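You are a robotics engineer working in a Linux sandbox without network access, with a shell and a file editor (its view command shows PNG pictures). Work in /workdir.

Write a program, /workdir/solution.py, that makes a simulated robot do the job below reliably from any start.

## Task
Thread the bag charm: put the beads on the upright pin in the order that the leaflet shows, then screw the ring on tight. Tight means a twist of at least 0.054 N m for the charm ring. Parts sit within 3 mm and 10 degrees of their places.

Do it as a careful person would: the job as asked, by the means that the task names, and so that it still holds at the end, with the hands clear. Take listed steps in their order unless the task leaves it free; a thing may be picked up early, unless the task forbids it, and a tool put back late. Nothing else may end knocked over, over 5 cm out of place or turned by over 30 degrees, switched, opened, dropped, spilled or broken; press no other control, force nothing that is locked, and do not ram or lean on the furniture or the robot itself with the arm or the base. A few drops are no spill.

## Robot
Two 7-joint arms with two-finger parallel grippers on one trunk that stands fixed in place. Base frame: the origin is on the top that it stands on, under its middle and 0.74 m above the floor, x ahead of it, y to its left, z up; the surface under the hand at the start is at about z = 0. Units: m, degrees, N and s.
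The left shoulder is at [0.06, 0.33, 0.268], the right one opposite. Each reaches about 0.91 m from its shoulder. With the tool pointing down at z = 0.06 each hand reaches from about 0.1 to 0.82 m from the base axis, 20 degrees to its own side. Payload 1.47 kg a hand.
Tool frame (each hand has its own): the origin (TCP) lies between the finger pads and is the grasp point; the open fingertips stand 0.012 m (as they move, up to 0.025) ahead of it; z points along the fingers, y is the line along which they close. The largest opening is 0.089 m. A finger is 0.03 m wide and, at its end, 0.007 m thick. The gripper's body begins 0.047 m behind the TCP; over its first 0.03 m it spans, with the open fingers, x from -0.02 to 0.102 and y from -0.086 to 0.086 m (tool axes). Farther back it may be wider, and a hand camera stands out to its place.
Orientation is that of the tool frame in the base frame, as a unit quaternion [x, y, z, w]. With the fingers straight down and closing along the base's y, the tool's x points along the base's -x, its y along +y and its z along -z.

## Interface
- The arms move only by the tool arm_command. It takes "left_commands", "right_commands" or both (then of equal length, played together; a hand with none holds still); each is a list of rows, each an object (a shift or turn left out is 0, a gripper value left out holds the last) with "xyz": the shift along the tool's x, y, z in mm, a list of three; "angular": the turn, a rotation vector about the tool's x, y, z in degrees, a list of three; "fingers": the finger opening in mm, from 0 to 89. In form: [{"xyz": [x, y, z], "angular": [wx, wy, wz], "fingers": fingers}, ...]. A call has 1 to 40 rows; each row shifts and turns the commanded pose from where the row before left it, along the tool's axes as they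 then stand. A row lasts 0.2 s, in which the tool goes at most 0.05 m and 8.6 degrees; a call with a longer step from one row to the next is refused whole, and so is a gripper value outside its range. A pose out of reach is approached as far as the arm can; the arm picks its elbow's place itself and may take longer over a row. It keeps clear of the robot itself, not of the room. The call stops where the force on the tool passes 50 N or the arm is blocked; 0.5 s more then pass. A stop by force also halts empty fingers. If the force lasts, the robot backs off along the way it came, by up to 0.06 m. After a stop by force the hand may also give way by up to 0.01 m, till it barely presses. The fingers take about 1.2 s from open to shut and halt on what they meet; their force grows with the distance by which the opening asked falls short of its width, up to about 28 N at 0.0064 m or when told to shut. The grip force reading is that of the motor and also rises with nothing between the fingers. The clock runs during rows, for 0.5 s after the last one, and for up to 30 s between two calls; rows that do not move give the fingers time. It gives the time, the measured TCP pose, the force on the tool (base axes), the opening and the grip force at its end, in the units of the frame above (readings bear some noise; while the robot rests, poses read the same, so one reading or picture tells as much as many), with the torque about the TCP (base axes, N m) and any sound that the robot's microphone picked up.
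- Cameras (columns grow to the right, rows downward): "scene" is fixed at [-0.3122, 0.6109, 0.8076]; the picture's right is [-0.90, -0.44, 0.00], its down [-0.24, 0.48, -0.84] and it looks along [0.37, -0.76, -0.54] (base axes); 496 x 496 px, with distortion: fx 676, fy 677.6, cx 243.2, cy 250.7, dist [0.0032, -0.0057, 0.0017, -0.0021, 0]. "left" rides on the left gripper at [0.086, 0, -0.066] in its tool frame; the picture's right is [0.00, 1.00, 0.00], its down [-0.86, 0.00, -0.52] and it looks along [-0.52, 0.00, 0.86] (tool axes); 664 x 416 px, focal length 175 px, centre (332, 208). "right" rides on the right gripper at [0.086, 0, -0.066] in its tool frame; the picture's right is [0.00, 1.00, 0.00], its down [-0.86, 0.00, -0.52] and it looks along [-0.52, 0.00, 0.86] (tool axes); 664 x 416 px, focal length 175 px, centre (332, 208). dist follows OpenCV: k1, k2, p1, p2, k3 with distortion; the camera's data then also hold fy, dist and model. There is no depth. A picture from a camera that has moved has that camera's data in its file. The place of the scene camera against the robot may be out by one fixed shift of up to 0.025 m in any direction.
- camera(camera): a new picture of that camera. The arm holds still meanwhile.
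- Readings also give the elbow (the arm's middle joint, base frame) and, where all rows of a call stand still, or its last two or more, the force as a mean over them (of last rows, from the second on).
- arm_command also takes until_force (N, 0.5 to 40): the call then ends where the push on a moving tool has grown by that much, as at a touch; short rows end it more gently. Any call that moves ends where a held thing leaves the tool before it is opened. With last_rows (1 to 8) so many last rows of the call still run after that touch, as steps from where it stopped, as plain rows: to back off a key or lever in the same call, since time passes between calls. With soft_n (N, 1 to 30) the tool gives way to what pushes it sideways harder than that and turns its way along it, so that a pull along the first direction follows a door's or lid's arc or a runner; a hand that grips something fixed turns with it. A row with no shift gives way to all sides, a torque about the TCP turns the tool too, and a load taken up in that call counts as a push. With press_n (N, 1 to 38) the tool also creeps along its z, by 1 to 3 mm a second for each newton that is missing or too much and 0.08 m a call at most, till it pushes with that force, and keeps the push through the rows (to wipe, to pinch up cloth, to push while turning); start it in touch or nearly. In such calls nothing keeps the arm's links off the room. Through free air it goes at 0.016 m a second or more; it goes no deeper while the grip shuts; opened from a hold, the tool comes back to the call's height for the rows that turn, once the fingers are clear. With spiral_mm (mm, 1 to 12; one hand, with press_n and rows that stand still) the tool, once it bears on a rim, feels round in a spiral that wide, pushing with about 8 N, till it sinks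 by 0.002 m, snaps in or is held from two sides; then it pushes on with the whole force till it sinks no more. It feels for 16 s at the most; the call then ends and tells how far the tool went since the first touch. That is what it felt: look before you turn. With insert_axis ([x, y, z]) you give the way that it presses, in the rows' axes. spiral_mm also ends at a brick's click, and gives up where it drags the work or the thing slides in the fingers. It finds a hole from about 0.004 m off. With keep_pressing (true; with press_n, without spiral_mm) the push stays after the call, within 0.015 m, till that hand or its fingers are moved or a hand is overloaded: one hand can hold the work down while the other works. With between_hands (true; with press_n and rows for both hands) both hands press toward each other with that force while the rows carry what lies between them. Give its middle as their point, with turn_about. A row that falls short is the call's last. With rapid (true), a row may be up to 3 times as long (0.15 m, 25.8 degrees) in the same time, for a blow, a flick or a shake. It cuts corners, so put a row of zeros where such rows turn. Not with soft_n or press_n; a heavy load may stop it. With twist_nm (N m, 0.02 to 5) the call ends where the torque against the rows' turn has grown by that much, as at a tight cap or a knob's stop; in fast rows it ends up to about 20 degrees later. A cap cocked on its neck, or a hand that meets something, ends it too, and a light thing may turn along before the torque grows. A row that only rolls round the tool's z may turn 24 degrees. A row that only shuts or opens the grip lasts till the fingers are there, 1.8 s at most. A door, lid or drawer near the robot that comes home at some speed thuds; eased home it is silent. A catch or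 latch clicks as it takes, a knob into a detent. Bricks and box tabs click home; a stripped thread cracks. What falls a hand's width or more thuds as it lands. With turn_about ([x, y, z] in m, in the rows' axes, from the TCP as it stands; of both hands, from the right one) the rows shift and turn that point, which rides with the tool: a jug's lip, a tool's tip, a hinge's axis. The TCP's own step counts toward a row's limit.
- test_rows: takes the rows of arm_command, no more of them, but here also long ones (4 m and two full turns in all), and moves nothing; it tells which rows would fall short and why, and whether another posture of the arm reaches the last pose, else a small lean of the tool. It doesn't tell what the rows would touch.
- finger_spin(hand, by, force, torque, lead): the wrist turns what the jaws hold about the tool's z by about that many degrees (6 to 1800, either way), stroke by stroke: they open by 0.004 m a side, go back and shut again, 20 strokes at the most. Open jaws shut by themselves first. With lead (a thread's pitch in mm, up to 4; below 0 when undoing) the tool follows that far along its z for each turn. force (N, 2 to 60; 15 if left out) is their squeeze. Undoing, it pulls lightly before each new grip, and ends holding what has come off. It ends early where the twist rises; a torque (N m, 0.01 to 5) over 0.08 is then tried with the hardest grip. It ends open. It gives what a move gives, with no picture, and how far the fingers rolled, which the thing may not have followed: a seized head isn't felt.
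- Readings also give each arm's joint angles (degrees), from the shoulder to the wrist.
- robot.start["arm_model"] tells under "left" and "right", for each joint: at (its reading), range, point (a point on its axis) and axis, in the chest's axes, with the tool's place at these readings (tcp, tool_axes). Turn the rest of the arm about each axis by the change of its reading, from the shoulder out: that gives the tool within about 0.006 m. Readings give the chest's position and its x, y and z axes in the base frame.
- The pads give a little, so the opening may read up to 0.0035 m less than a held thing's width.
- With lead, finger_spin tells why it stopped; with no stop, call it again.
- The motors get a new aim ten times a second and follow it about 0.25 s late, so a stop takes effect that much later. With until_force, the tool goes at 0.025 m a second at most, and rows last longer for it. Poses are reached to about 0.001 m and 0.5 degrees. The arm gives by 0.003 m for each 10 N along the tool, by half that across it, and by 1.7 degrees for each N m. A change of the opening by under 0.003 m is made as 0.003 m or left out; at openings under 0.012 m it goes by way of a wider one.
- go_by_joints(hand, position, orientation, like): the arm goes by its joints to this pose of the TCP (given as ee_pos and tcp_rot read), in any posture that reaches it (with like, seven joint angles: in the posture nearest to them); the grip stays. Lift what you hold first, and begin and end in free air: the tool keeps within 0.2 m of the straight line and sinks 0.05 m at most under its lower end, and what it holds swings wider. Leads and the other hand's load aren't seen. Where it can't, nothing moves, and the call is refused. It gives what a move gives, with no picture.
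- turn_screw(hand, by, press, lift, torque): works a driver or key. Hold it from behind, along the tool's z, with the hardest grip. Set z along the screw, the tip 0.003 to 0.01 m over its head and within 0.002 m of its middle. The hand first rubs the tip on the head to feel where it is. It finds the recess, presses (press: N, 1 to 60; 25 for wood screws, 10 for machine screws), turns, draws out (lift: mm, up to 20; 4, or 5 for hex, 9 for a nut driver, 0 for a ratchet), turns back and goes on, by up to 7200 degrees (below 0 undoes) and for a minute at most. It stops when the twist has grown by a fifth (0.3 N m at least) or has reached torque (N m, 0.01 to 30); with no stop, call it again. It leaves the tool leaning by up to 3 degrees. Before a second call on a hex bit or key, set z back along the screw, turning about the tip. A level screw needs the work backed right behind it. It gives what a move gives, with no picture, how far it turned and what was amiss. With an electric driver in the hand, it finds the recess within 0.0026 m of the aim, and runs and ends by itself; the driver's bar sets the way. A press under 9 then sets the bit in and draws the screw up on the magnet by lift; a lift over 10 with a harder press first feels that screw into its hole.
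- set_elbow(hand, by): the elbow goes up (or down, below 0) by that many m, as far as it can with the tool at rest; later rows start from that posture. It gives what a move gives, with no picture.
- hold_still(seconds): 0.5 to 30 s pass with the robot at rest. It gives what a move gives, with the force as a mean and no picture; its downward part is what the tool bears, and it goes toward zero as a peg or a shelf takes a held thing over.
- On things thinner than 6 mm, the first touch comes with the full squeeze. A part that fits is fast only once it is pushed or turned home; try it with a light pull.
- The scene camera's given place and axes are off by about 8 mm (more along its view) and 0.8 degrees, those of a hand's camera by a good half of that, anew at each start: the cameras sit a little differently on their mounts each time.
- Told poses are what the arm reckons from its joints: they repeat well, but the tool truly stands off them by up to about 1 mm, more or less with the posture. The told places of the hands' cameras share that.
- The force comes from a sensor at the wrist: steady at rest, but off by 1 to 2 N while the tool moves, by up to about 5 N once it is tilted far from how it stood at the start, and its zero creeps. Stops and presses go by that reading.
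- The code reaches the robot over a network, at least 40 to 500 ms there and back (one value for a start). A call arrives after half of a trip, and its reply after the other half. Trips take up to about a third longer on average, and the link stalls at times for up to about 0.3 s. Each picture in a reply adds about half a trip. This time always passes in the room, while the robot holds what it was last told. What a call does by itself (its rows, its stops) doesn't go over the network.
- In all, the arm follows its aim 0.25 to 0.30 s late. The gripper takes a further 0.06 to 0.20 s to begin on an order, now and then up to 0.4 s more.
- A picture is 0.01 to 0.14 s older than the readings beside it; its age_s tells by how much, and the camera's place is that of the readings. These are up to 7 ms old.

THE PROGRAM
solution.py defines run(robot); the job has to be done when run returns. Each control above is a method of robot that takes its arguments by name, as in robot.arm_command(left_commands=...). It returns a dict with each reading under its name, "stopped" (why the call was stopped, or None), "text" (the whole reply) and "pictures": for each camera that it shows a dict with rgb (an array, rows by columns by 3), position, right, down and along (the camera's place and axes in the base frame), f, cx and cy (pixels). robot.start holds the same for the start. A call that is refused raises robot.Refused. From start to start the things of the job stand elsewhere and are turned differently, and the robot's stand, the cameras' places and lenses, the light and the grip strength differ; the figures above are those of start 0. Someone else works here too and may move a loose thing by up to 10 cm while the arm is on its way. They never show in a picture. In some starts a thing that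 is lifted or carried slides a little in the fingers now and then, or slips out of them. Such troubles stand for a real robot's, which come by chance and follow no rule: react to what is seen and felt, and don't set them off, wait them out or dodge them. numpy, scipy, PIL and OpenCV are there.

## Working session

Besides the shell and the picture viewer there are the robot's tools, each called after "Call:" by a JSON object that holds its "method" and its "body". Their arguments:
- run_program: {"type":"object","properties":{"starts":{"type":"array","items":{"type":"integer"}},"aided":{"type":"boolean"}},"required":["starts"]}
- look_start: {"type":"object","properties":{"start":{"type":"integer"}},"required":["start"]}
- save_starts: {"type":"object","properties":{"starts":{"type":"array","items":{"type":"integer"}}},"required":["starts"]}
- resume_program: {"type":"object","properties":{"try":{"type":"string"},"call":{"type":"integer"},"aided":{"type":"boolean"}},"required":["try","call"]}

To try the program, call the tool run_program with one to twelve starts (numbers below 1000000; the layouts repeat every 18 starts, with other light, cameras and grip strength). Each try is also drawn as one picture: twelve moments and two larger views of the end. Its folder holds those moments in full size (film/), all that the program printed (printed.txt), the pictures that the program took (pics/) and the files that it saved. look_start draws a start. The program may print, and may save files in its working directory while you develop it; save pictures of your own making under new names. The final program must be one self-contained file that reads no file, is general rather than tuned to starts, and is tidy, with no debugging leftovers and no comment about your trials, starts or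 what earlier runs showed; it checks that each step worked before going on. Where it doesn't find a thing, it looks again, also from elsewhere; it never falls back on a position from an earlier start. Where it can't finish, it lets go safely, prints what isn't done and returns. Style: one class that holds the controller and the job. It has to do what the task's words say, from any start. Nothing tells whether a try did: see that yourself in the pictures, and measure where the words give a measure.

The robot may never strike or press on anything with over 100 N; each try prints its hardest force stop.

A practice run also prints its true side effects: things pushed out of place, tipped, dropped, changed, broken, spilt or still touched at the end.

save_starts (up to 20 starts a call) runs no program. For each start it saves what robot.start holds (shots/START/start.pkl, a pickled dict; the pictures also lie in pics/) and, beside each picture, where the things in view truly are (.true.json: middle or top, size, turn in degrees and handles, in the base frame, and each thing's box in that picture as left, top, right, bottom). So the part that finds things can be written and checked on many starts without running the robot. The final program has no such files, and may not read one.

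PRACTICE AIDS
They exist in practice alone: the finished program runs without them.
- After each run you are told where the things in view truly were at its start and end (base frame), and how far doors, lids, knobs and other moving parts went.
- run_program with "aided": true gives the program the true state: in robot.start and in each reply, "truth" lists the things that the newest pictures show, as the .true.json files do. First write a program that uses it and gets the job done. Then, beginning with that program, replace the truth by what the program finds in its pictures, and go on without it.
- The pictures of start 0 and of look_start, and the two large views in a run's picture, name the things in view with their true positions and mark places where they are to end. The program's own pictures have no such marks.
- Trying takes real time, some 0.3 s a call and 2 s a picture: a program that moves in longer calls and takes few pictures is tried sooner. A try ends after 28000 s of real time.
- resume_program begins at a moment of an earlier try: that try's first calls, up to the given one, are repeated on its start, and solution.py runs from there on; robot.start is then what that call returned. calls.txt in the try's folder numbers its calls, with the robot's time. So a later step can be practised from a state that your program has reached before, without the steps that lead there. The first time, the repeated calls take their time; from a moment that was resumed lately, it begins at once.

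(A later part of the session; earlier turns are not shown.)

Call:
{"method": "run_program", "body": {"starts": [62,63,64,65,66,67,68,69,70,71,72,73]}}

```text
start 62: the program ran to its end; ended at 941 s after 427 calls; force stops 0; side effects: none; picture: runs/039_start62/film.png
truly, at the start (base frame, m): gold flat bead middle [0.217, -0.146, 0.01], turned -84.0 degrees; teal round bead middle [0.109, -0.402, 0.013], turned -103.0 degrees; pink square bead middle [0.217, -0.453, 0.013], turned -98.0 degrees; white round bead middle [0.153, -0.408, 0.013], turned -81.0 degrees; red round bead middle [0.186, -0.159, 0.013], turned -92.0 degrees; gold flat bead middle [0.117, -0.438, 0.01], turned -86.0 degrees; charm ring middle [0.202, -0.404, 0.022], turned -93.0 degrees; bag charm leaflet middle [0.445, -0.269, 0.133], turned -93.0 degrees; pink gift box right front ear middle [0.047, -0.776, 0.002], turned to -0.0 degrees (shut 90.0, open 0.0); powder compact middle [0.086, -0.62, 0.009], turned -90.0 degrees; pink gift box wall top middle [0.156, -0.743, 0.002], turned to -0.0 degrees (shut 90.0, open 0.0); pink gift box inner wall middle [0.156, -0.713, 0.002], turned to -0.0 degrees (shut 90.0, open 0.0); pink gift box front wall middle [0.156, -0.774, 0.002], turned to -0.0 degrees (shut 90.0, open 0.0); pink gift box right side middle [0.047, -0.868, 0.002], turned to -0.0 degrees (shut 90.0, open 0.0); mascara carton middle [0.206, -0.62, 0.009], turned -87.0 degrees; pink gift box middle [0.156, -0.868, 0.002], turned 180.0 degrees
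truly, at the end (base frame, m): gold flat bead middle [0.176, -0.29, 0.037], turned -67.0 degrees; teal round bead middle [0.176, -0.29, 0.048], turned -73.0 degrees; white round bead middle [0.176, -0.29, 0.062], turned -88.0 degrees; pink square bead middle [0.176, -0.29, 0.075], turned -1.0 degrees; purple round bead middle [0.176, -0.289, 0.089], turned -81.0 degrees; white round bead middle [0.176, -0.29, 0.103], turned -28.0 degrees; red round bead middle [0.176, -0.289, 0.117], turned -83.0 degrees; gold flat bead middle [0.176, -0.289, 0.128], turned -2.0 degrees; charm ring middle [0.176, -0.29, 0.15], turned -14.0 degrees; charm pin middle [0.176, -0.29, 0.073], turned -91.0 degrees; black round bead middle [0.156, -0.19, 0.013], turned -90.0 degrees; yellow square bead middle [0.156, -0.44, 0.013], turned -90.0 degrees; bag charm leaflet middle [0.445, -0.269, 0.133], turned -93.0 degrees; mascara carton middle [0.206, -0.62, 0.009], turned -87.0 degrees; powder compact middle [0.086, -0.62, 0.009], turned -90.0 degrees
truly, parts that move: pink gift box right front ear turns from 90 (shut) to 0 (open) degrees: -0 at the start, -0 to -0 on the way, -0 at the end; pink gift box wall top turns from 90 (shut) to 0 (open) degrees: -0 at the start, -0 to -0 on the way, -0 at the end; pink gift box inner wall turns from 90 (shut) to 0 (open) degrees: -0 at the start, -0 to -0 on the way, -0 at the end; pink gift box front wall turns from 90 (shut) to 0 (open) degrees: -0 at the start, -0 to -0 on the way, -0 at the end; pink gift box right side turns from 90 (shut) to 0 (open) degrees: -0 at the start, -0 to -0 on the way, -0 at the end; pink gift box left front ear turns from 90 (shut) to 0 (open) degrees: -0 at the start, -0 to -0 on the way, -0 at the end
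Done: the beads are on the pin, and the ring bore a twist of 0.24 N m.

start 63: the program ran to its end; ended at 3286 s after 1500 calls; force stops 0; side effects: chm pin tipped; picture: runs/039_start63/film.png
truly, at the start (base frame, m): gold flat bead middle [0.215, -0.152, 0.01], turned -81.0 degrees; teal round bead middle [0.116, -0.406, 0.013], turned -84.0 degrees; white round bead middle [0.129, -0.157, 0.013], turned -87.0 degrees; pink square bead middle [0.214, -0.445, 0.013], turned -98.0 degrees; purple round bead middle [0.108, -0.2, 0.013], turned -89.0 degrees; white round bead middle [0.15, -0.397, 0.013], turned -88.0 degrees; red round bead middle [0.216, -0.199, 0.013], turned -87.0 degrees; gold flat bead middle [0.094, -0.437, 0.01], turned -89.0 degrees; charm ring middle [0.198, -0.387, 0.022], turned -82.0 degrees; pink gift box right front ear middle [0.047, -0.776, 0.002], turned to -0.0 degrees (shut 90.0, open 0.0); pink gift box wall top middle [0.156, -0.743, 0.002], turned to -0.0 degrees (shut 90.0, open 0.0); powder compact middle [0.086, -0.62, 0.009], turned -90.0 degrees; pink gift box inner wall middle [0.156, -0.713, 0.002], turned to -0.0 degrees (shut 90.0, open 0.0); pink gift box front wall middle [0.156, -0.774, 0.002], turned to -0.0 degrees (shut 90.0, open 0.0); pink gift box right side middle [0.047, -0.868, 0.002], turned to -0.0 degrees (shut 90.0, open 0.0); mascara carton middle [0.206, -0.62, 0.009], turned -87.0 degrees
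truly, at the end (base frame, m): gold flat bead middle [0.176, -0.298, 0.03], turned -147.0 degrees; teal round bead middle [0.181, -0.308, 0.032], turned 29.0 degrees; white round bead middle [0.188, -0.321, 0.031], turned -149.0 degrees; pink square bead middle [0.203, -0.345, 0.032], turned 33.0 degrees; purple round bead middle [0.235, -0.424, 0.008], turned -76.0 degrees; white round bead middle [0.228, -0.468, 0.007], turned -72.0 degrees; gold flat bead middle [0.192, -0.412, 0.01], turned -157.0 degrees; charm ring middle [0.181, -0.153, 0.022], turned 45.0 degrees; black round bead middle [0.156, -0.191, 0.013], turned -78.0 degrees; bag charm leaflet middle [0.35, -0.26, 0.133], turned -87.0 degrees; charm pin middle [0.184, -0.312, 0.031], turned -150.0 degrees; nail buffer block middle [0.002, 0.12, 0.045], turned -90.0 degrees; yellow square bead middle [0.156, -0.44, 0.013], turned -90.0 degrees; pink polish bottle middle [0.002, 0.19, 0.035], turned -90.0 degrees
truly, parts that move: pink gift box right front ear turns from 90 (shut) to 0 (open) degrees: -0 at the start, -0 to -0 on the way, -0 at the end; pink gift box wall top turns from 90 (shut) to 0 (open) degrees: -0 at the start, -0 to -0 on the way, -0 at the end; pink gift box inner wall turns from 90 (shut) to 0 (open) degrees: -0 at the start, -0 to -0 on the way, -0 at the end; pink gift box front wall turns from 90 (shut) to 0 (open) degrees: -0 at the start, -0 to -0 on the way, -0 at the end; pink gift box right side turns from 90 (shut) to 0 (open) degrees: -0 at the start, -0 to -0 on the way, -0 at the end; pink gift box left front ear turns from 90 (shut) to 0 (open) degrees: -0 at the start, -0 to -0 on the way, -0 at the end
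Not done: ring, tightening the ring. Reason: the ring part could not be put on the pin.

start 64: the program ran to its end; ended at 982 s after 453 calls; force stops 0; side effects: none; picture: runs/039_start64/film.png
truly, at the start (base frame, m): gold flat bead middle [0.188, -0.145, 0.01], turned -93.0 degrees; teal round bead middle [0.117, -0.405, 0.013], turned -102.0 degrees; white round bead middle [0.146, -0.134, 0.013], turned -106.0 degrees; pink square bead middle [0.202, -0.423, 0.013], turned -87.0 degrees; purple round bead middle [0.114, -0.18, 0.013], turned -93.0 degrees; white round bead middle [0.168, -0.388, 0.013], turned -122.0 degrees; red round bead middle [0.216, -0.19, 0.013], turned -90.0 degrees; gold flat bead middle [0.124, -0.44, 0.01], turned -97.0 degrees; charm ring middle [0.215, -0.382, 0.022], turned -92.0 degrees; pink gift box right front ear middle [0.047, -0.776, 0.002], turned to -0.0 degrees (shut 90.0, open 0.0); pink gift box wall top middle [0.156, -0.743, 0.002], turned to -0.0 degrees (shut 90.0, open 0.0); pink gift box inner wall middle [0.156, -0.713, 0.002], turned to -0.0 degrees (shut 90.0, open 0.0); powder compact middle [0.086, -0.62, 0.009], turned -90.0 degrees; pink gift box front wall middle [0.156, -0.774, 0.002], turned to -0.0 degrees (shut 90.0, open 0.0); bag charm leaflet middle [0.394, -0.182, 0.133], turned -103.0 degrees; pink gift box right side middle [0.047, -0.868, 0.002], turned to -0.0 degrees (shut 90.0, open 0.0)
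truly, at the end (base frame, m): gold flat bead middle [0.176, -0.29, 0.037], turned -93.0 degrees; teal round bead middle [0.176, -0.29, 0.048], turned 34.0 degrees; white round bead middle [0.176, -0.291, 0.062], turned -59.0 degrees; pink square bead middle [0.177, -0.29, 0.075], turned 89.0 degrees; purple round bead middle [0.176, -0.29, 0.089], turned -81.0 degrees; white round bead middle [0.176, -0.29, 0.103], turned -125.0 degrees; red round bead middle [0.176, -0.29, 0.117], turned -85.0 degrees; gold flat bead middle [0.176, -0.291, 0.128], turned -13.0 degrees; charm ring middle [0.176, -0.29, 0.15], turned 78.0 degrees; charm pin middle [0.176, -0.29, 0.073], turned -91.0 degrees; black round bead middle [0.156, -0.19, 0.013], turned -90.0 degrees; bag charm leaflet middle [0.394, -0.182, 0.133], turned -103.0 degrees; yellow square bead middle [0.156, -0.44, 0.013], turned -90.0 degrees; mascara carton middle [0.206, -0.62, 0.009], turned -87.0 degrees; powder compact middle [0.086, -0.62, 0.009], turned -90.0 degrees; pink gift box inner wall middle [0.156, -0.713, 0.002], turned to -0.0 degrees (shut 90.0, open 0.0)
truly, parts that move: pink gift box right front ear turns from 90 (shut) to 0 (open) degrees: -0 at the start, -0 to -0 on the way, -0 at the end; pink gift box wall top turns from 90 (shut) to 0 (open) degrees: -0 at the start, -0 to -0 on the way, -0 at the end; pink gift box inner wall turns from 90 (shut) to 0 (open) degrees: -0 at the start, -0 to -0 on the way, -0 at the end; pink gift box front wall turns from 90 (shut) to 0 (open) degrees: -0 at the start, -0 to -0 on the way, -0 at the end; pink gift box right side turns from 90 (shut) to 0 (open) degrees: -0 at the start, -0 to -0 on the way, -0 at the end; pink gift box left front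 ear turns from 90 (shut) to 0 (open) degrees: -0 at the start, -0 to -0 on the way, -0 at the end
Done: the beads are on the pin, and the ring bore a twist of 0.21 N m.

start 65: the program ran to its end; ended at 1144 s after 497 calls; force stops 0; side effects: none; picture: runs/039_start65/film.png
truly, at the start (base frame, m): gold flat bead middle [0.198, -0.157, 0.01], turned -74.0 degrees; teal round bead middle [0.113, -0.396, 0.013], turned -88.0 degrees; white round bead middle [0.14, -0.14, 0.013], turned -99.0 degrees; pink square bead middle [0.206, -0.44, 0.013], turned -90.0 degrees; purple round bead middle [0.104, -0.202, 0.013], turned -88.0 degrees; white round bead middle [0.153, -0.378, 0.013], turned -96.0 degrees; red round bead middle [0.188, -0.193, 0.013], turned -92.0 degrees; gold flat bead middle [0.114, -0.431, 0.01], turned -106.0 degrees; charm ring middle [0.206, -0.399, 0.022], turned -101.0 degrees; pink gift box right front ear middle [0.047, -0.776, 0.002], turned to -0.0 degrees (shut 90.0, open 0.0); pink gift box wall top middle [0.156, -0.743, 0.002], turned to -0.0 degrees (shut 90.0, open 0.0); pink gift box inner wall middle [0.156, -0.713, 0.002], turned to -0.0 degrees (shut 90.0, open 0.0); powder compact middle [0.086, -0.62, 0.009], turned -90.0 degrees; pink gift box front wall middle [0.156, -0.774, 0.002], turned to -0.0 degrees (shut 90.0, open 0.0); pink gift box right side middle [0.047, -0.868, 0.002], turned to -0.0 degrees (shut 90.0, open 0.0); pink gift box middle [0.156, -0.868, 0.002], turned -180.0 degrees
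truly, at the end (base frame, m): gold flat bead middle [0.176, -0.29, 0.037], turned -94.0 degrees; teal round bead middle [0.176, -0.29, 0.048], turned 70.0 degrees; white round bead middle [0.176, -0.29, 0.062], turned -66.0 degrees; pink square bead middle [0.176, -0.289, 0.075], turned 88.0 degrees; purple round bead middle [0.176, -0.29, 0.089], turned -85.0 degrees; white round bead middle [0.176, -0.289, 0.103], turned 19.0 degrees; red round bead middle [0.176, -0.29, 0.117], turned -72.0 degrees; gold flat bead middle [0.177, -0.29, 0.128], turned 71.0 degrees; charm ring middle [0.176, -0.29, 0.15], turned 68.0 degrees; charm pin middle [0.176, -0.29, 0.073], turned -91.0 degrees; black round bead middle [0.156, -0.19, 0.013], turned -90.0 degrees; bag charm leaflet middle [0.383, -0.237, 0.133], turned -106.0 degrees; yellow square bead middle [0.156, -0.44, 0.013], turned -90.0 degrees; mascara carton middle [0.206, -0.62, 0.009], turned -87.0 degrees; powder compact middle [0.086, -0.62, 0.009], turned -90.0 degrees; pink gift box inner wall middle [0.156, -0.713, 0.002], turned to -0.0 degrees (shut 90.0, open 0.0)
truly, parts that move: pink gift box right front ear turns from 90 (shut) to 0 (open) degrees: -0 at the start, -0 to -0 on the way, -0 at the end; pink gift box wall top turns from 90 (shut) to 0 (open) degrees: -0 at the start, -0 to -0 on the way, -0 at the end; pink gift box inner wall turns from 90 (shut) to 0 (open) degrees: -0 at the start, -0 to -0 on the way, -0 at the end; pink gift box front wall turns from 90 (shut) to 0 (open) degrees: -0 at the start, -0 to -0 on the way, -0 at the end; pink gift box right side turns from 90 (shut) to 0 (open) degrees: -0 at the start, -0 to -0 on the way, -0 at the end; pink gift box left front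 ear turns from 90 (shut) to 0 (open) degrees: -0 at the start, -0 to -0 on the way, -0 at the end
Done: the beads are on the pin, and the ring bore a twist of 0.17 N m.

start 66: the program ran to its end; ended at 1745 s after 773 calls; force stops 0; side effects: none; picture: runs/039_start66/film.png
truly, at the start (base frame, m): gold flat bead middle [0.198, -0.157, 0.01], turned -104.0 degrees; teal round bead middle [0.112, -0.401, 0.013], turned -98.0 degrees; pink square bead middle [0.187, -0.439, 0.013], turned -96.0 degrees; white round bead middle [0.148, -0.387, 0.013], turned -103.0 degrees; red round bead middle [0.205, -0.19, 0.013], turned -92.0 degrees; gold flat bead middle [0.126, -0.441, 0.01], turned -73.0 degrees; charm ring middle [0.197, -0.393, 0.022], turned -86.0 degrees; pink gift box right front ear middle [0.047, -0.776, 0.002], turned to -0.0 degrees (shut 90.0, open 0.0); pink gift box wall top middle [0.156, -0.743, 0.002], turned to -0.0 degrees (shut 90.0, open 0.0); powder compact middle [0.086, -0.62, 0.009], turned -90.0 degrees; pink gift box inner wall middle [0.156, -0.713, 0.002], turned to -0.0 degrees (shut 90.0, open 0.0); pink gift box front wall middle [0.156, -0.774, 0.002], turned to -0.0 degrees (shut 90.0, open 0.0); bag charm leaflet middle [0.453, -0.266, 0.133], turned -83.0 degrees; pink gift box right side middle [0.047, -0.868, 0.002], turned to -0.0 degrees (shut 90.0, open 0.0); mascara carton middle [0.206, -0.62, 0.009], turned -87.0 degrees; pink gift box middle [0.156, -0.868, 0.002], turned 180.0 degrees
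truly, at the end (base frame, m): white round bead middle [0.176, -0.289, 0.062], turned -95.0 degrees; pink square bead middle [0.176, -0.289, 0.075], turned -1.0 degrees; purple round bead middle [0.176, -0.29, 0.089], turned -53.0 degrees; white round bead middle [0.176, -0.289, 0.103], turned -13.0 degrees; red round bead middle [0.176, -0.29, 0.117], turned -98.0 degrees; gold flat bead middle [0.176, -0.29, 0.128], turned 0.0 degrees; charm ring middle [0.176, -0.29, 0.15], turned -116.0 degrees; charm pin middle [0.176, -0.29, 0.073], turned -91.0 degrees; bag charm leaflet middle [0.453, -0.266, 0.133], turned -83.0 degrees; yellow square bead middle [0.156, -0.44, 0.013], turned -90.0 degrees; mascara carton middle [0.206, -0.62, 0.009], turned -87.0 degrees; powder compact middle [0.086, -0.62, 0.009], turned -90.0 degrees
truly, parts that move: pink gift box right front ear turns from 90 (shut) to 0 (open) degrees: -0 at the start, -0 to -0 on the way, -0 at the end; pink gift box wall top turns from 90 (shut) to 0 (open) degrees: -0 at the start, -0 to -0 on the way, -0 at the end; pink gift box inner wall turns from 90 (shut) to 0 (open) degrees: -0 at the start, -0 to -0 on the way, -0 at the end; pink gift box front wall turns from 90 (shut) to 0 (open) degrees: -0 at the start, -0 to -0 on the way, -0 at the end; pink gift box right side turns from 90 (shut) to 0 (open) degrees: -0 at the start, -0 to -0 on the way, -0 at the end; pink gift box left front ear turns from 90 (shut) to 0 (open) degrees: -0 at the start, -0 to -0 on the way, -0 at the end; pink gift box left side turns from 90 (shut) to 0 (open) degrees: -0 at the start, -0 to -0 on the way, -0 at the end; pink gift box back wall turns from 90 (shut) to 0 (open) degrees: -0 at the start, -0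 to -0 on the way, -0 at the end
Done: the beads are on the pin, and the ring bore a twist of 0.17 N m.

start 67: the program ran to its end; ended at 946 s after 415 calls; force stops 0; side effects: none; picture: runs/039_start67/film.png
truly, at the start (base frame, m): gold flat bead middle [0.382, 0.221, 0.01], turned 45.0 degrees; teal round bead middle [0.62, 0.342, 0.013], turned 50.0 degrees; white round bead middle [0.424, 0.22, 0.013], turned 38.0 degrees; pink square bead middle [0.578, 0.461, 0.013], turned 45.0 degrees; purple round bead middle [0.465, 0.205, 0.013], turned 37.0 degrees; white round bead middle [0.584, 0.376, 0.013], turned 51.0 degrees; red round bead middle [0.396, 0.266, 0.013], turned 46.0 degrees; gold flat bead middle [0.651, 0.377, 0.01], turned 27.0 degrees; charm ring middle [0.567, 0.421, 0.022], turned 51.0 degrees; bag charm leaflet middle [0.292, 0.514, 0.133], turned 38.0 degrees; charm pin middle [0.504, 0.33, 0.073], turned 45.0 degrees; nail buffer block middle [0.338, -0.083, 0.045], turned 45.0 degrees; pink polish bottle middle [0.288, -0.132, 0.035], turned 45.0 degrees; yellow square bead middle [0.624, 0.422, 0.013], turned 45.0 degrees; black round bead middle [0.448, 0.245, 0.013], turned 45.0 degrees; mascara carton middle [0.716, 0.585, 0.009], turned 48.0 degrees
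truly, at the end (base frame, m): gold flat bead middle [0.504, 0.33, 0.037], turned 48.0 degrees; teal round bead middle [0.505, 0.33, 0.048], turned 63.0 degrees; white round bead middle [0.504, 0.331, 0.062], turned 56.0 degrees; pink square bead middle [0.504, 0.33, 0.075], turned 47.0 degrees; purple round bead middle [0.505, 0.33, 0.089], turned 113.0 degrees; white round bead middle [0.505, 0.33, 0.103], turned 41.0 degrees; red round bead middle [0.505, 0.33, 0.117], turned 74.0 degrees; gold flat bead middle [0.504, 0.33, 0.128], turned 38.0 degrees; charm ring middle [0.504, 0.33, 0.15], turned 85.0 degrees; charm pin middle [0.504, 0.33, 0.073], turned 44.0 degrees; black round bead middle [0.448, 0.245, 0.013], turned 45.0 degrees; yellow square bead middle [0.624, 0.422, 0.013], turned 45.0 degrees; bag charm leaflet middle [0.292, 0.514, 0.133], turned 38.0 degrees; nail buffer block middle [0.338, -0.083, 0.045], turned 45.0 degrees; pink polish bottle middle [0.288, -0.132, 0.035], turned 45.0 degrees; mascara carton middle [0.716, 0.585, 0.009], turned 48.0 degrees
truly, parts that move: pink gift box inner wall turns from 90 (shut) to 0 (open) degrees: -0 at the start, -0 to -0 on the way, -0 at the end; pink gift box wall top turns from 90 (shut) to 0 (open) degrees: -0 at the start, -0 to -0 on the way, -0 at the end
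Done: the beads are on the pin, and the ring bore a twist of 0.13 N m.

start 68: the program ran to its end; ended at 1732 s after 747 calls; force stops 0; side effects: none; picture: runs/039_start68/film.png
truly, at the start (base frame, m): gold flat bead middle [0.2, -0.156, 0.01], turned -78.0 degrees; teal round bead middle [0.114, -0.395, 0.013], turned -99.0 degrees; white round bead middle [0.13, -0.154, 0.013], turned -123.0 degrees; pink square bead middle [0.205, -0.45, 0.013], turned -82.0 degrees; white round bead middle [0.157, -0.39, 0.013], turned -86.0 degrees; red round bead middle [0.201, -0.197, 0.013], turned -78.0 degrees; gold flat bead middle [0.126, -0.446, 0.01], turned -108.0 degrees; charm ring middle [0.19, -0.384, 0.022], turned -100.0 degrees; bag charm leaflet middle [0.392, -0.224, 0.133], turned -81.0 degrees; pink gift box right front ear middle [0.047, -0.776, 0.002], turned to -0.0 degrees (shut 90.0, open 0.0); powder compact middle [0.086, -0.62, 0.009], turned -90.0 degrees; pink gift box wall top middle [0.156, -0.743, 0.002], turned to -0.0 degrees (shut 90.0, open 0.0); pink gift box inner wall middle [0.156, -0.713, 0.002], turned to -0.0 degrees (shut 90.0, open 0.0); pink gift box front wall middle [0.156, -0.774, 0.002], turned to -0.0 degrees (shut 90.0, open 0.0); pink gift box right side middle [0.047, -0.868, 0.002], turned to -0.0 degrees (shut 90.0, open 0.0); mascara carton middle [0.206, -0.62, 0.009], turned -87.0 degrees
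truly, at the end (base frame, m): gold flat bead middle [0.176, -0.29, 0.037], turned 42.0 degrees; teal round bead middle [0.176, -0.29, 0.048], turned -71.0 degrees; white round bead middle [0.177, -0.29, 0.062], turned -136.0 degrees; pink square bead middle [0.177, -0.29, 0.075], turned -1.0 degrees; purple round bead middle [0.176, -0.289, 0.089], turned -22.0 degrees; white round bead middle [0.176, -0.291, 0.103], turned -138.0 degrees; charm ring middle [0.19, -0.384, 0.022], turned -100.0 degrees; bag charm leaflet middle [0.392, -0.224, 0.133], turned -81.0 degrees; black round bead middle [0.156, -0.19, 0.013], turned -90.0 degrees; nail buffer block middle [0.002, 0.12, 0.045], turned -90.0 degrees; charm pin middle [0.176, -0.29, 0.073], turned -90.0 degrees; pink polish bottle middle [0.002, 0.19, 0.035], turned -90.0 degrees
truly, parts that move: pink gift box right front ear turns from 90 (shut) to 0 (open) degrees: -0 at the start, -0 to -0 on the way, -0 at the end; pink gift box wall top turns from 90 (shut) to 0 (open) degrees: -0 at the start, -0 to -0 on the way, -0 at the end; pink gift box inner wall turns from 90 (shut) to 0 (open) degrees: -0 at the start, -0 to -0 on the way, -0 at the end; pink gift box front wall turns from 90 (shut) to 0 (open) degrees: -0 at the start, -0 to -0 on the way, -0 at the end; pink gift box right side turns from 90 (shut) to 0 (open) degrees: -0 at the start, -0 to -0 on the way, -0 at the end; pink gift box left front ear turns from 90 (shut) to 0 (open) degrees: -0 at the start, -0 to -0 on the way, -0 at the end; pink gift box back wall turns from 90 (shut) to 0 (open) degrees: -0 at the start, -0 to -0 on the way, -0 at the end; pink gift box right back ear turns from 90 (shut) to 0 (open) degrees: 0 at the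 start, 0 to 0 on the way, 0 at the end
Not done: red, gold, ring, tightening the ring. Reason: no red part is to be seen.

start 69: the program ran to its end; ended at 1777 s after 751 calls; force stops 0; side effects: none; picture: runs/039_start69/film.png
truly, at the start (base frame, m): gold flat bead middle [0.188, -0.147, 0.01], turned -93.0 degrees; teal round bead middle [0.117, -0.399, 0.013], turned -88.0 degrees; pink square bead middle [0.216, -0.438, 0.013], turned -100.0 degrees; white round bead middle [0.152, -0.379, 0.013], turned -86.0 degrees; red round bead middle [0.202, -0.182, 0.013], turned -88.0 degrees; gold flat bead middle [0.12, -0.431, 0.01], turned -87.0 degrees; charm ring middle [0.19, -0.383, 0.022], turned -92.0 degrees; bag charm leaflet middle [0.407, -0.199, 0.133], turned -76.0 degrees; pink gift box right front ear middle [0.047, -0.776, 0.002], turned to -0.0 degrees (shut 90.0, open 0.0); pink gift box wall top middle [0.156, -0.743, 0.002], turned to -0.0 degrees (shut 90.0, open 0.0); pink gift box inner wall middle [0.156, -0.713, 0.002], turned to -0.0 degrees (shut 90.0, open 0.0); powder compact middle [0.086, -0.62, 0.009], turned -90.0 degrees; pink gift box front wall middle [0.156, -0.774, 0.002], turned to -0.0 degrees (shut 90.0, open 0.0); pink gift box right side middle [0.047, -0.868, 0.002], turned to -0.0 degrees (shut 90.0, open 0.0); pink gift box middle [0.156, -0.868, 0.002], turned 180.0 degrees; mascara carton middle [0.206, -0.62, 0.009], turned -87.0 degrees
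truly, at the end (base frame, m): gold flat bead middle [0.176, -0.291, 0.037], turned -94.0 degrees; teal round bead middle [0.176, -0.29, 0.048], turned 39.0 degrees; white round bead middle [0.176, -0.29, 0.062], turned -21.0 degrees; pink square bead middle [0.176, -0.29, 0.075], turned 180.0 degrees; purple round bead middle [0.176, -0.29, 0.089], turned -95.0 degrees; white round bead middle [0.176, -0.29, 0.103], turned -81.0 degrees; red round bead middle [0.176, -0.29, 0.117], turned -121.0 degrees; gold flat bead middle [0.176, -0.29, 0.128], turned -23.0 degrees; charm ring middle [0.176, -0.29, 0.15], turned -19.0 degrees; charm pin middle [0.176, -0.29, 0.073], turned -91.0 degrees; black round bead middle [0.156, -0.19, 0.013], turned -90.0 degrees; yellow square bead middle [0.156, -0.44, 0.013], turned -90.0 degrees; bag charm leaflet middle [0.408, -0.199, 0.133], turned -76.0 degrees; mascara carton middle [0.206, -0.62, 0.009], turned -87.0 degrees; powder compact middle [0.086, -0.62, 0.009], turned -90.0 degrees
truly, parts that move: pink gift box right front ear turns from 90 (shut) to 0 (open) degrees: -0 at the start, -0 to -0 on the way, -0 at the end; pink gift box wall top turns from 90 (shut) to 0 (open) degrees: -0 at the start, -0 to -0 on the way, -0 at the end; pink gift box inner wall turns from 90 (shut) to 0 (open) degrees: -0 at the start, -0 to -0 on the way, -0 at the end; pink gift box front wall turns from 90 (shut) to 0 (open) degrees: -0 at the start, -0 to -0 on the way, -0 at the end; pink gift box right side turns from 90 (shut) to 0 (open) degrees: -0 at the start, -0 to -0 on the way, -0 at the end; pink gift box left front ear turns from 90 (shut) to 0 (open) degrees: -0 at the start, -0 to -0 on the way, -0 at the end
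Done: the beads are on the pin, and the ring bore a twist of 0.15 N m.

start 70: the program ran to its end; ended at 1213 s after 512 calls; force stops 0; side effects: none; picture: runs/039_start70/film.png
truly, at the start (base frame, m): gold flat bead middle [0.191, -0.136, 0.01], turned -104.0 degrees; teal round bead middle [0.109, -0.398, 0.013], turned -85.0 degrees; white round bead middle [0.128, -0.138, 0.013], turned -85.0 degrees; pink square bead middle [0.211, -0.427, 0.013], turned -85.0 degrees; purple round bead middle [0.097, -0.175, 0.013], turned -83.0 degrees; white round bead middle [0.141, -0.401, 0.013], turned -82.0 degrees; red round bead middle [0.216, -0.195, 0.013], turned -86.0 degrees; gold flat bead middle [0.108, -0.454, 0.01], turned -93.0 degrees; charm ring middle [0.191, -0.382, 0.022], turned -76.0 degrees; pink gift box right front ear middle [0.047, -0.776, 0.002], turned to -0.0 degrees (shut 90.0, open 0.0); powder compact middle [0.086, -0.62, 0.009], turned -90.0 degrees; pink gift box wall top middle [0.156, -0.743, 0.002], turned to -0.0 degrees (shut 90.0, open 0.0); pink gift box inner wall middle [0.156, -0.713, 0.002], turned to -0.0 degrees (shut 90.0, open 0.0); pink gift box front wall middle [0.156, -0.774, 0.002], turned to -0.0 degrees (shut 90.0, open 0.0); pink gift box right side middle [0.047, -0.868, 0.002], turned to -0.0 degrees (shut 90.0, open 0.0); mascara carton middle [0.206, -0.62, 0.009], turned -87.0 degrees
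truly, at the end (base frame, m): gold flat bead middle [0.176, -0.289, 0.128], turned -13.0 degrees; teal round bead middle [0.176, -0.29, 0.048], turned -131.0 degrees; white round bead middle [0.176, -0.289, 0.062], turned -59.0 degrees; pink square bead middle [0.176, -0.289, 0.075], turned -1.0 degrees; purple round bead middle [0.176, -0.289, 0.089], turned -19.0 degrees; white round bead middle [0.176, -0.289, 0.103], turned 14.0 degrees; red round bead middle [0.176, -0.289, 0.117], turned -78.0 degrees; gold flat bead middle [0.177, -0.289, 0.037], turned -32.0 degrees; charm ring middle [0.176, -0.29, 0.15], turned -21.0 degrees; charm pin middle [0.176, -0.29, 0.073], turned -91.0 degrees; black round bead middle [0.156, -0.19, 0.013], turned -90.0 degrees; yellow square bead middle [0.156, -0.44, 0.013], turned -90.0 degrees; bag charm leaflet middle [0.454, -0.239, 0.133], turned -84.0 degrees; mascara carton middle [0.206, -0.62, 0.009], turned -87.0 degrees; powder compact middle [0.086, -0.62, 0.009], turned -90.0 degrees
truly, parts that move: pink gift box right front ear turns from 90 (shut) to 0 (open) degrees: -0 at the start, -0 to -0 on the way, -0 at the end; pink gift box wall top turns from 90 (shut) to 0 (open) degrees: -0 at the start, -0 to -0 on the way, -0 at the end; pink gift box inner wall turns from 90 (shut) to 0 (open) degrees: -0 at the start, -0 to -0 on the way, -0 at the end; pink gift box front wall turns from 90 (shut) to 0 (open) degrees: -0 at the start, -0 to -0 on the way, -0 at the end; pink gift box right side turns from 90 (shut) to 0 (open) degrees: -0 at the start, -0 to -0 on the way, -0 at the end; pink gift box left front ear turns from 90 (shut) to 0 (open) degrees: -0 at the start, -0 to -0 on the way, -0 at the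 end
Done: the beads are on the pin, and the ring bore a twist of 0.19 N m.

start 71: the program ran to its end; ended at 2860 s after 1142 calls; force stops 0; side effects: none; picture: runs/039_start71/film.png
truly, at the start (base frame, m): gold flat bead middle [0.198, -0.139, 0.01], turned -100.0 degrees; teal round bead middle [0.112, -0.414, 0.013], turned -100.0 degrees; white round bead middle [0.134, -0.132, 0.013], turned -100.0 degrees; pink square bead middle [0.192, -0.44, 0.013], turned -84.0 degrees; purple round bead middle [0.092, -0.187, 0.013], turned -97.0 degrees; white round bead middle [0.145, -0.384, 0.013], turned -81.0 degrees; red round bead middle [0.197, -0.194, 0.013], turned -122.0 degrees; gold flat bead middle [0.109, -0.452, 0.01], turned -96.0 degrees; charm ring middle [0.187, -0.395, 0.022], turned -83.0 degrees; pink gift box right front ear middle [0.047, -0.776, 0.002], turned to -0.0 degrees (shut 90.0, open 0.0); pink gift box wall top middle [0.156, -0.743, 0.002], turned to -0.0 degrees (shut 90.0, open 0.0); pink gift box inner wall middle [0.156, -0.713, 0.002], turned to -0.0 degrees (shut 90.0, open 0.0); powder compact middle [0.086, -0.62, 0.009], turned -90.0 degrees; pink gift box front wall middle [0.156, -0.774, 0.002], turned to -0.0 degrees (shut 90.0, open 0.0); bag charm leaflet middle [0.438, -0.247, 0.133], turned -103.0 degrees; pink gift box right side middle [0.047, -0.868, 0.002], turned to -0.0 degrees (shut 90.0, open 0.0)
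truly, at the end (base frame, m): gold flat bead middle [0.176, -0.29, 0.128], turned -60.0 degrees; teal round bead middle [0.176, -0.29, 0.048], turned -72.0 degrees; white round bead middle [0.176, -0.29, 0.062], turned -79.0 degrees; pink square bead middle [0.176, -0.291, 0.075], turned 0.0 degrees; purple round bead middle [0.176, -0.29, 0.089], turned -53.0 degrees; white round bead middle [0.176, -0.29, 0.103], turned -30.0 degrees; red round bead middle [0.176, -0.29, 0.117], turned -96.0 degrees; gold flat bead middle [0.176, -0.29, 0.037], turned -27.0 degrees; charm ring middle [0.121, -0.162, 0.011], turned 133.0 degrees; black round bead middle [0.156, -0.191, 0.013], turned -92.0 degrees; charm pin middle [0.176, -0.29, 0.073], turned -90.0 degrees; mascara carton middle [0.206, -0.62, 0.009], turned -87.0 degrees; yellow square bead middle [0.156, -0.44, 0.013], turned -90.0 degrees; nail buffer block middle [0.002, 0.12, 0.045], turned -90.0 degrees; bag charm leaflet middle [0.438, -0.247, 0.133], turned -103.0 degrees; powder compact middle [0.086, -0.62, 0.009], turned -90.0 degrees
truly, parts that move: pink gift box right front ear turns from 90 (shut) to 0 (open) degrees: -0 at the start, -0 to -0 on the way, -0 at the end; pink gift box wall top turns from 90 (shut) to 0 (open) degrees: -0 at the start, -0 to -0 on the way, -0 at the end; pink gift box inner wall turns from 90 (shut) to 0 (open) degrees: -0 at the start, -0 to -0 on the way, -0 at the end; pink gift box front wall turns from 90 (shut) to 0 (open) degrees: -0 at the start, -0 to -0 on the way, -0 at the end; pink gift box right side turns from 90 (shut) to 0 (open) degrees: -0 at the start, -0 to -0 on the way, -0 at the end; pink gift box left front ear turns from 90 (shut) to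 0 (open) degrees: -0 at the start, -0 to -0 on the way, -0 at the end; pink gift box left side turns from 90 (shut) to 0 (open) degrees: -0 at the start, -0 to -0 on the way, -0 at the end; pink gift box right back ear turns from 90 (shut) to 0 (open) degrees: 0 at the start, 0 to 0 on the way, 0 at the end
Not done: ring, tightening the ring. Reason: the ring part could not be put on the pin.

start 72: the program ran to its end; ended at 3768 s after 1491 calls; force stops 0; side effects: none; picture: runs/039_start72/film.png
truly, at the start (base frame, m): gold flat bead middle [0.217, -0.149, 0.01], turned -92.0 degrees; teal round bead middle [0.118, -0.395, 0.013], turned -93.0 degrees; pink square bead middle [0.216, -0.449, 0.013], turned -86.0 degrees; purple round bead middle [0.096, -0.154, 0.013], turned -117.0 degrees; white round bead middle [0.153, -0.41, 0.013], turned -89.0 degrees; red round bead middle [0.192, -0.203, 0.013], turned -90.0 degrees; gold flat bead middle [0.119, -0.446, 0.01], turned -70.0 degrees; charm ring middle [0.202, -0.399, 0.022], turned -103.0 degrees; pink gift box right front ear middle [0.047, -0.776, 0.002], turned to -0.0 degrees (shut 90.0, open 0.0); pink gift box wall top middle [0.156, -0.743, 0.002], turned to -0.0 degrees (shut 90.0, open 0.0); powder compact middle [0.086, -0.62, 0.009], turned -90.0 degrees; pink gift box inner wall middle [0.156, -0.713, 0.002], turned to -0.0 degrees (shut 90.0, open 0.0); pink gift box front wall middle [0.156, -0.774, 0.002], turned to -0.0 degrees (shut 90.0, open 0.0); pink gift box right side middle [0.047, -0.868, 0.002], turned to -0.0 degrees (shut 90.0, open 0.0); mascara carton middle [0.206, -0.62, 0.009], turned -87.0 degrees; pink gift box middle [0.156,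 -0.868, 0.002], turned -180.0 degrees
truly, at the end (base frame, m): gold flat bead middle [0.176, -0.29, 0.037], turned -134.0 degrees; teal round bead middle [0.177, -0.29, 0.048], turned -67.0 degrees; pink square bead middle [0.176, -0.291, 0.076], turned 0.0 degrees; purple round bead middle [0.176, -0.29, 0.089], turned -116.0 degrees; white round bead middle [0.176, -0.291, 0.062], turned -56.0 degrees; red round bead middle [0.192, -0.203, 0.013], turned -90.0 degrees; gold flat bead middle [0.119, -0.446, 0.01], turned -70.0 degrees; charm ring middle [0.202, -0.399, 0.022], turned -103.0 degrees; pink gift box wall top middle [0.156, -0.743, 0.002], turned to -0.0 degrees (shut 90.0, open 0.0); pink gift box inner wall middle [0.156, -0.713, 0.002], turned to -0.0 degrees (shut 90.0, open 0.0); pink gift box front wall middle [0.156, -0.774, 0.002], turned to -0.0 degrees (shut 90.0, open 0.0); pink gift box right front ear middle [0.047, -0.776, 0.002], turned to -0.0 degrees (shut 90.0, open 0.0); pink polish bottle middle [0.002, 0.19, 0.035], turned -90.0 degrees; powder compact middle [0.086, -0.62, 0.009], turned -90.0 degrees; mascara carton middle [0.206, -0.62, 0.009], turned -87.0 degrees; pink gift box middle [0.156, -0.868, 0.002], turned -180.0 degrees
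truly, parts that move: pink gift box right front ear turns from 90 (shut) to 0 (open) degrees: -0 at the start, -0 to -0 on the way, -0 at the end; pink gift box wall top turns from 90 (shut) to 0 (open) degrees: -0 at the start, -0 to -0 on the way, -0 at the end; pink gift box inner wall turns from 90 (shut) to 0 (open) degrees: -0 at the start, -0 to -0 on the way, -0 at the end; pink gift box front wall turns from 90 (shut) to 0 (open) degrees: -0 at the start, -0 to -0 on the way, -0 at the end; pink gift box right side turns from 90 (shut) to 0 (open) degrees: -0 at the start, -0 to -0 on the way, -0 at the end; pink gift box left front ear turns from 90 (shut) to 0 (open) degrees: -0 at the start, -0 to -0 on the way, -0 at the end; pink gift box left side turns from 90 (shut) to 0 (open) degrees: -0 at the start, -0 to -0 on the way, -0 at the end; pink gift box right back ear turns from 90 (shut) to 0 (open) degrees: 0 at the start, 0 to 0 on the way, 0 at the end
Not done: white, red, gold, ring, tightening the ring. Reason: no white part is to be seen.

start 73: the program ran to its end; ended at 987 s after 423 calls; force stops 0; side effects: none; picture: runs/039_start73/film.png
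truly, at the start (base frame, m): gold flat bead middle [0.447, 0.186, 0.01], turned 63.0 degrees; teal round bead middle [0.633, 0.342, 0.013], turned 51.0 degrees; white round bead middle [0.398, 0.214, 0.013], turned 59.0 degrees; pink square bead middle [0.587, 0.468, 0.013], turned 44.0 degrees; purple round bead middle [0.486, 0.218, 0.013], turned 45.0 degrees; white round bead middle [0.603, 0.394, 0.013], turned 45.0 degrees; red round bead middle [0.398, 0.274, 0.013], turned 49.0 degrees; gold flat bead middle [0.65, 0.382, 0.01], turned 47.0 degrees; charm ring middle [0.56, 0.412, 0.022], turned 43.0 degrees; bag charm leaflet middle [0.334, 0.491, 0.133], turned 40.0 degrees; charm pin middle [0.504, 0.33, 0.073], turned 45.0 degrees; yellow square bead middle [0.624, 0.422, 0.013], turned 45.0 degrees; nail buffer block middle [0.338, -0.083, 0.045], turned 45.0 degrees; pink polish bottle middle [0.288, -0.132, 0.035], turned 45.0 degrees; black round bead middle [0.448, 0.245, 0.013], turned 45.0 degrees; mascara carton middle [0.716, 0.585, 0.009], turned 48.0 degrees
truly, at the end (base frame, m): gold flat bead middle [0.504, 0.33, 0.037], turned 56.0 degrees; teal round bead middle [0.504, 0.33, 0.048], turned -6.0 degrees; white round bead middle [0.505, 0.33, 0.062], turned 129.0 degrees; pink square bead middle [0.504, 0.329, 0.075], turned 43.0 degrees; purple round bead middle [0.504, 0.33, 0.089], turned 59.0 degrees; white round bead middle [0.504, 0.33, 0.103], turned 48.0 degrees; red round bead middle [0.504, 0.33, 0.117], turned 49.0 degrees; gold flat bead middle [0.504, 0.33, 0.128], turned 71.0 degrees; charm ring middle [0.504, 0.33, 0.15], turned 56.0 degrees; charm pin middle [0.504, 0.33, 0.073], turned 44.0 degrees; black round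 bead middle [0.448, 0.245, 0.013], turned 45.0 degrees; bag charm leaflet middle [0.334, 0.491, 0.133], turned 40.0 degrees; yellow square bead middle [0.624, 0.422, 0.013], turned 45.0 degrees; nail buffer block middle [0.338, -0.083, 0.045], turned 45.0 degrees; mascara carton middle [0.716, 0.585, 0.009], turned 48.0 degrees; pink polish bottle middle [0.288, -0.132, 0.035], turned 45.0 degrees
truly, parts that move: pink gift box inner wall turns from 90 (shut) to 0 (open) degrees: -0 at the start, -0 to -0 on the way, -0 at the end; pink gift box wall top turns from 90 (shut) to 0 (open) degrees: -0 at the start, -0 to -0 on the way, -0 at the end
Done: the beads are on the pin, and the ring bore a twist of 0.10 N m.
```

```bash
cd /workdir && ls runs/039_start63 runs/039_start63/film && ls runs/039_start63/pics | wc -l && head -c 1500 runs/039_start63/calls.txt && cat dev/spy.py && cat dev/resume.py
```

```text
runs/039_start63:
calls.txt
film
film.png
pics
printed.txt
solution.py

runs/039_start63/film:
00_0s.png
01_82s.png
02_176s.png
03_278s.png
04_538s.png
05_819s.png
06_1133s.png
07_1553s.png
08_2121s.png
09_2478s.png
10_2893s.png
11_3286s.png
290
1 2.1 s arm_command
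2 3.2 s arm_command
3 5.1 s arm_command
4 7.8 s go_by_joints
5 10.4 s go_by_joints
6 12.2 s go_by_joints
7 14.0 s arm_command
8 14.2 s camera
9 18.2 s go_by_joints
10 20.0 s go_by_joints
11 22.2 s go_by_joints
12 23.2 s arm_command
13 23.4 s camera
14 25.7 s go_by_joints
15 26.6 s arm_command
16 26.8 s camera
17 36.9 s go_by_joints
18 38.7 s go_by_joints
19 39.7 s arm_command
20 46.0 s arm_command
21 46.2 s camera
22 48.4 s arm_command
23 50.5 s arm_command
24 53.3 s arm_command
25 54.6 s arm_command
26 56.1 s arm_command
27 57.7 s arm_command
28 59.2 s arm_command
29 60.8 s arm_command
30 62.9 s arm_command
31 64.8 s arm_command
32 67.0 s arm_command
33 69.3 s go_by_joints
34 71.3 s go_by_joints
35 73.0 s arm_command
36 73.2 s camera
37 75.0 s arm_command
38 75.1 s camera
39 76.6 s arm_command
40 78.3 s arm_command
41 80.4 s arm_command
42 82.0 s arm_command
43 83.5 s arm_command
44 87.3 s arm_command
45 90.3 s arm_command
46 94.7 s arm_command
47 96.6 s arm_command
48 102.0 s arm_command
49 104.2 s arm_command
50 105.5 s arm_command
51 106.6 s arm_command
52 108.8 s arm_command
53 110.2 s arm_command
54 111.5 s arm_command
55 113.8 s arm_command
56 117.1 s go_by_joints
57 119.3 s go_by_joints
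58 121.5 s go_by_joints
59 123.7 s go_by_joints
60 125.9 s go_by_joints
61 126.8 s arm_command
62 133.2 s arm_command
63 133.4 s camera
64 135.5 s arm_command
65 137.6 s arm_command
66 140.3 s arm_command
67 141.5 s arm_command
68 143.0 s arm_command
69 144.4 s arm_
import pickle, time, traceback
np.set_printoptions(suppress=True, linewidth=200, precision=4)
class Spy:
    def __init__(s, robot): s._r=robot; s.start=robot.start; s.Refused=robot.Refused; s.out=open('trace.txt','w')
    def __getattr__(s, name):
        f=getattr(s._r,name)
        def call(**k):
            try: r=f(**k)
            except s.Refused as e:
                print('  REFUSED',name,e,file=s.out); raise
            if name!='camera' and name!='test_rows':
                h=k.get('hand') or ('left' if 'left_commands' in k else 'right' if 'right_commands' in k else s.h); s.h=h
                ex=[l[:400] for l in r['text'].split('\n') if not l.startswith(('left_','right_','time','chest','left joints','right joints','stops so far','head pan'))]
                rows=k.get(h+'_commands',[])
                print('  %s %s n%d %s t%.0f'%(name[:3],h[0],len(rows),{a:b for a,b in k.items() if a in('until_force','twist_nm')} or rows[0].get('fingers','') if rows else '',r['time']),r[h+'_ee_pos'],'F',r[h+'_contact_force'],'Tz',r[h+'_torque'][2],'w',r[h+'_grip_width'],np.round(r[h+'_joint angles']).astype(int),ex or '',file=s.out,flush=True)
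            return r
        return call
class Logged(CharmThreader):
    log=[]; tag='survey'; T=[]
    def say(s,*a): print(*a,file=s.robot.out,flush=True)
    def look(s):
        import sys
        r=s.robot.camera(camera=s.hand); s.T=r.get('truth',[]); tag=sys._getframe(1).f_code.co_name+' '+s.tag
        s.log.append(dict(tag=tag,hand=s.hand,pic=dict(r['pictures'][s.hand],rgb=cv2.imencode('.jpg',r['pictures'][s.hand]['rgb'],[1,97,cv2.IMWRITE_JPEG_SAMPLING_FACTOR,cv2.IMWRITE_JPEG_SAMPLING_FACTOR_444])[1]),truth=s.T,stack=s.stack_top,station=s.station,leaflet=s.leaflet,now={k:v for k,v in s.now.items() if k not in('pictures','truth','arm_model')}))
        s.say(' LOOK',len(s.log)-2,tag)
        return s.develop(r['pictures'][s.hand],s.hand)
    def show(s,*names):
        for t in s.T:
            if any(t['name'].startswith(n) for n in names) and 'gift' not in t['name']: s.say('   T',t['name'],t['centre'],t.get('yaw'),t.get('tilt'))
    def go_to(s,*a,**k):
        t=time.time(); r=super().go_to(*a,**k); s.say('GO',s.hand,r and {k:round(float(v),3) for k,v in r.items() if np.isscalar(v)},'%.1fs'%(time.time()-t)); return r
    def plans(s,hand,*a,**k):
        r=super().plans(hand,*a,**k); s.say(' plans',hand,[(float(round(p['cost'],2)),np.round(p['way'][-1]).astype(int).tolist(),len(p['way'])) for p in r[:1]]); return r
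    def settle(s,*a): s.taps=getattr(s,'taps',0)+1; return super().settle(*a)
    def name(s): return 'charm ring' if s.tag=='ring' else s.tag+' '
    def sight(s,route):
        f=s.foot.copy(); tip=super().sight(route); s.say('SIGHT',(tip-s.pin)*1000,(s.foot-f)*1000,s.where(s.foot)); s.show(s.name(),'charm pin')
        d=(s.foot-f)[0]*1414
        if abs(d)>2: print('[slid %.1f]'%d,end=' ')
        return tip
    def take_in(s,r):
        try: return super().take_in(r)
        except InterruptedError:
            import sys; f=[x.name for x in traceback.extract_stack() if x.name in('pick','put_down','thread','sight','caught','lower_bead','swing')]
            print('[SLIP %s %s w%.1f]'%(s.held['kind'],'/'.join(dict.fromkeys(f)),s.reading('grip_width')*1e3),end=' '); s.say('SLIP'); raise
    def thread(s):
        s.taps=0; r=super().thread(); print(s.tag,s.hand[0],s.taps,'' if r else 'FAIL w%.1f'%(s.reading('grip_width')*1000),end='; '); return r
    def meet_on_pin(s,k):
        r=super().meet_on_pin(k); s.say('MEET',r); return r
    def choose(s,kind):
        s.say('==',kind); s.tag=kind; n=len(s.log); p=super().choose(kind); s.say(' CHOSE',p['at'],p['tilt'],p['yaw'],{k:round(float(v),1) for k,v in p['votes'].items() if v})
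        if len(s.log)>n: print('[search %s %d]'%(kind,len(s.log)-n),end=' ')
        return p
    def note_parts(s,v):
        r=super().note_parts(v); s.say('  parts',' '.join(p['kind'][:3]+('' if any(p is q for q in r) else '?')+('/%d:%d'%(p['tilt'],p['yaw']) if p['tilt'] else '') for p in s.parts)); s.show(s.name()); return r
    def tt(s,part):
        T=[t for t in s.T if ('bead' in t['name'] or 'charm ring' in t['name']) and np.linalg.norm((t['centre']-part['at'])[:2])<0.02]
        return '%d'%min(T,key=lambda t:np.linalg.norm((t['centre']-part['at'])[:2])).get('tilt',0) if T else '?'
    def pick(s,part,**k):
        n=len(part['tried']); m=len(s.log); a=part['at']; r=super().pick(part,**k); t='t%d/%s'%(part['tilt'],s.tt(part))+(' x%d'%(len(s.log)-m-1) if len(s.log)>m+1 else '')
        if not r: print('[no %s%s m%.0f %s]'%(part['kind'],' TRIED' if len(part['tried'])>n else '',1000*np.linalg.norm(part['at']-a),t),end=' ')
        elif not s.held['ready'] or s.waiting: print('[move %s l%d %s]'%(part['kind'],s.held['lean'],t),end=' ')
        return r
    def push_free(s,part):
        a=part['at'].copy(); s.say('PUSH'); super().push_free(part); print('[push',a[:2],part['at'][:2],']',end=' ')
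    def stroke(s,r,e):
        y,t=super().stroke(r,e); s.say('STROKE',round(y),round(t,3)); s.strokes=getattr(s,'strokes',0)+1
        if t>SNUG: print('s%d:%.2f'%(s.strokes,t),end=' ')
        return y,t
    def survey(s):
        o=super().survey(); print(len(s.log)-1,'looks',o==['gold','teal','white','pink','purple','white','red','gold'] or o,len(s.parts),'parts'); return o
Job=Logged
def run(robot):
    j=Job(Spy(robot)); j.log.append(dict(tag='START',start=dict(robot.start))); t=time.time()
    try: j.work(); print('DONE',j.now['time'],'wall %.0f cpu %.0f'%(time.time()-t,time.process_time()))
    except Exception: print(traceback.format_exc()[-220:])
    j.tag='end'; j.held=None; j.look(); j.show('charm ring')
    pickle.dump(j.log,open('log.pkl','wb'))

def run(robot):
    L=pickle.load(open('/workdir/runs/%s/log.pkl'%RUN,'rb')); spy=Spy(robot); spy.start=L[0]['start']
    j=Job(spy); j.log.append(L[0]); t=time.time(); j.now.update({k:v for k,v in robot.start.items() if k!='arm_model'}); j.station=L[-1]['station']; j.leaflet=L[-1]['leaflet']
    order=['gold','teal','white','pink','purple','white','red','gold']; j.stack_top+=sum(SIZE[k][1] for k in order[:DONE]); j.hand=HAND; j.note_loss()
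    def survey():
        for mat in j.placed(np.array(MATS)[:, :3] * [1, 1, 0], j.station)[0]: j.note_parts(j.look_at(mat + MAT_TOP * UP))
        return order[DONE:]
    j.survey=survey
    try: j.work(); print('DONE',j.now['time'],'wall %.0f cpu %.0f'%(time.time()-t,time.process_time()))
    except Exception: print(traceback.format_exc()[-200:])
    j.tag='end'; j.held=None; j.look(); pickle.dump(j.log,open('log.pkl','wb'))
```

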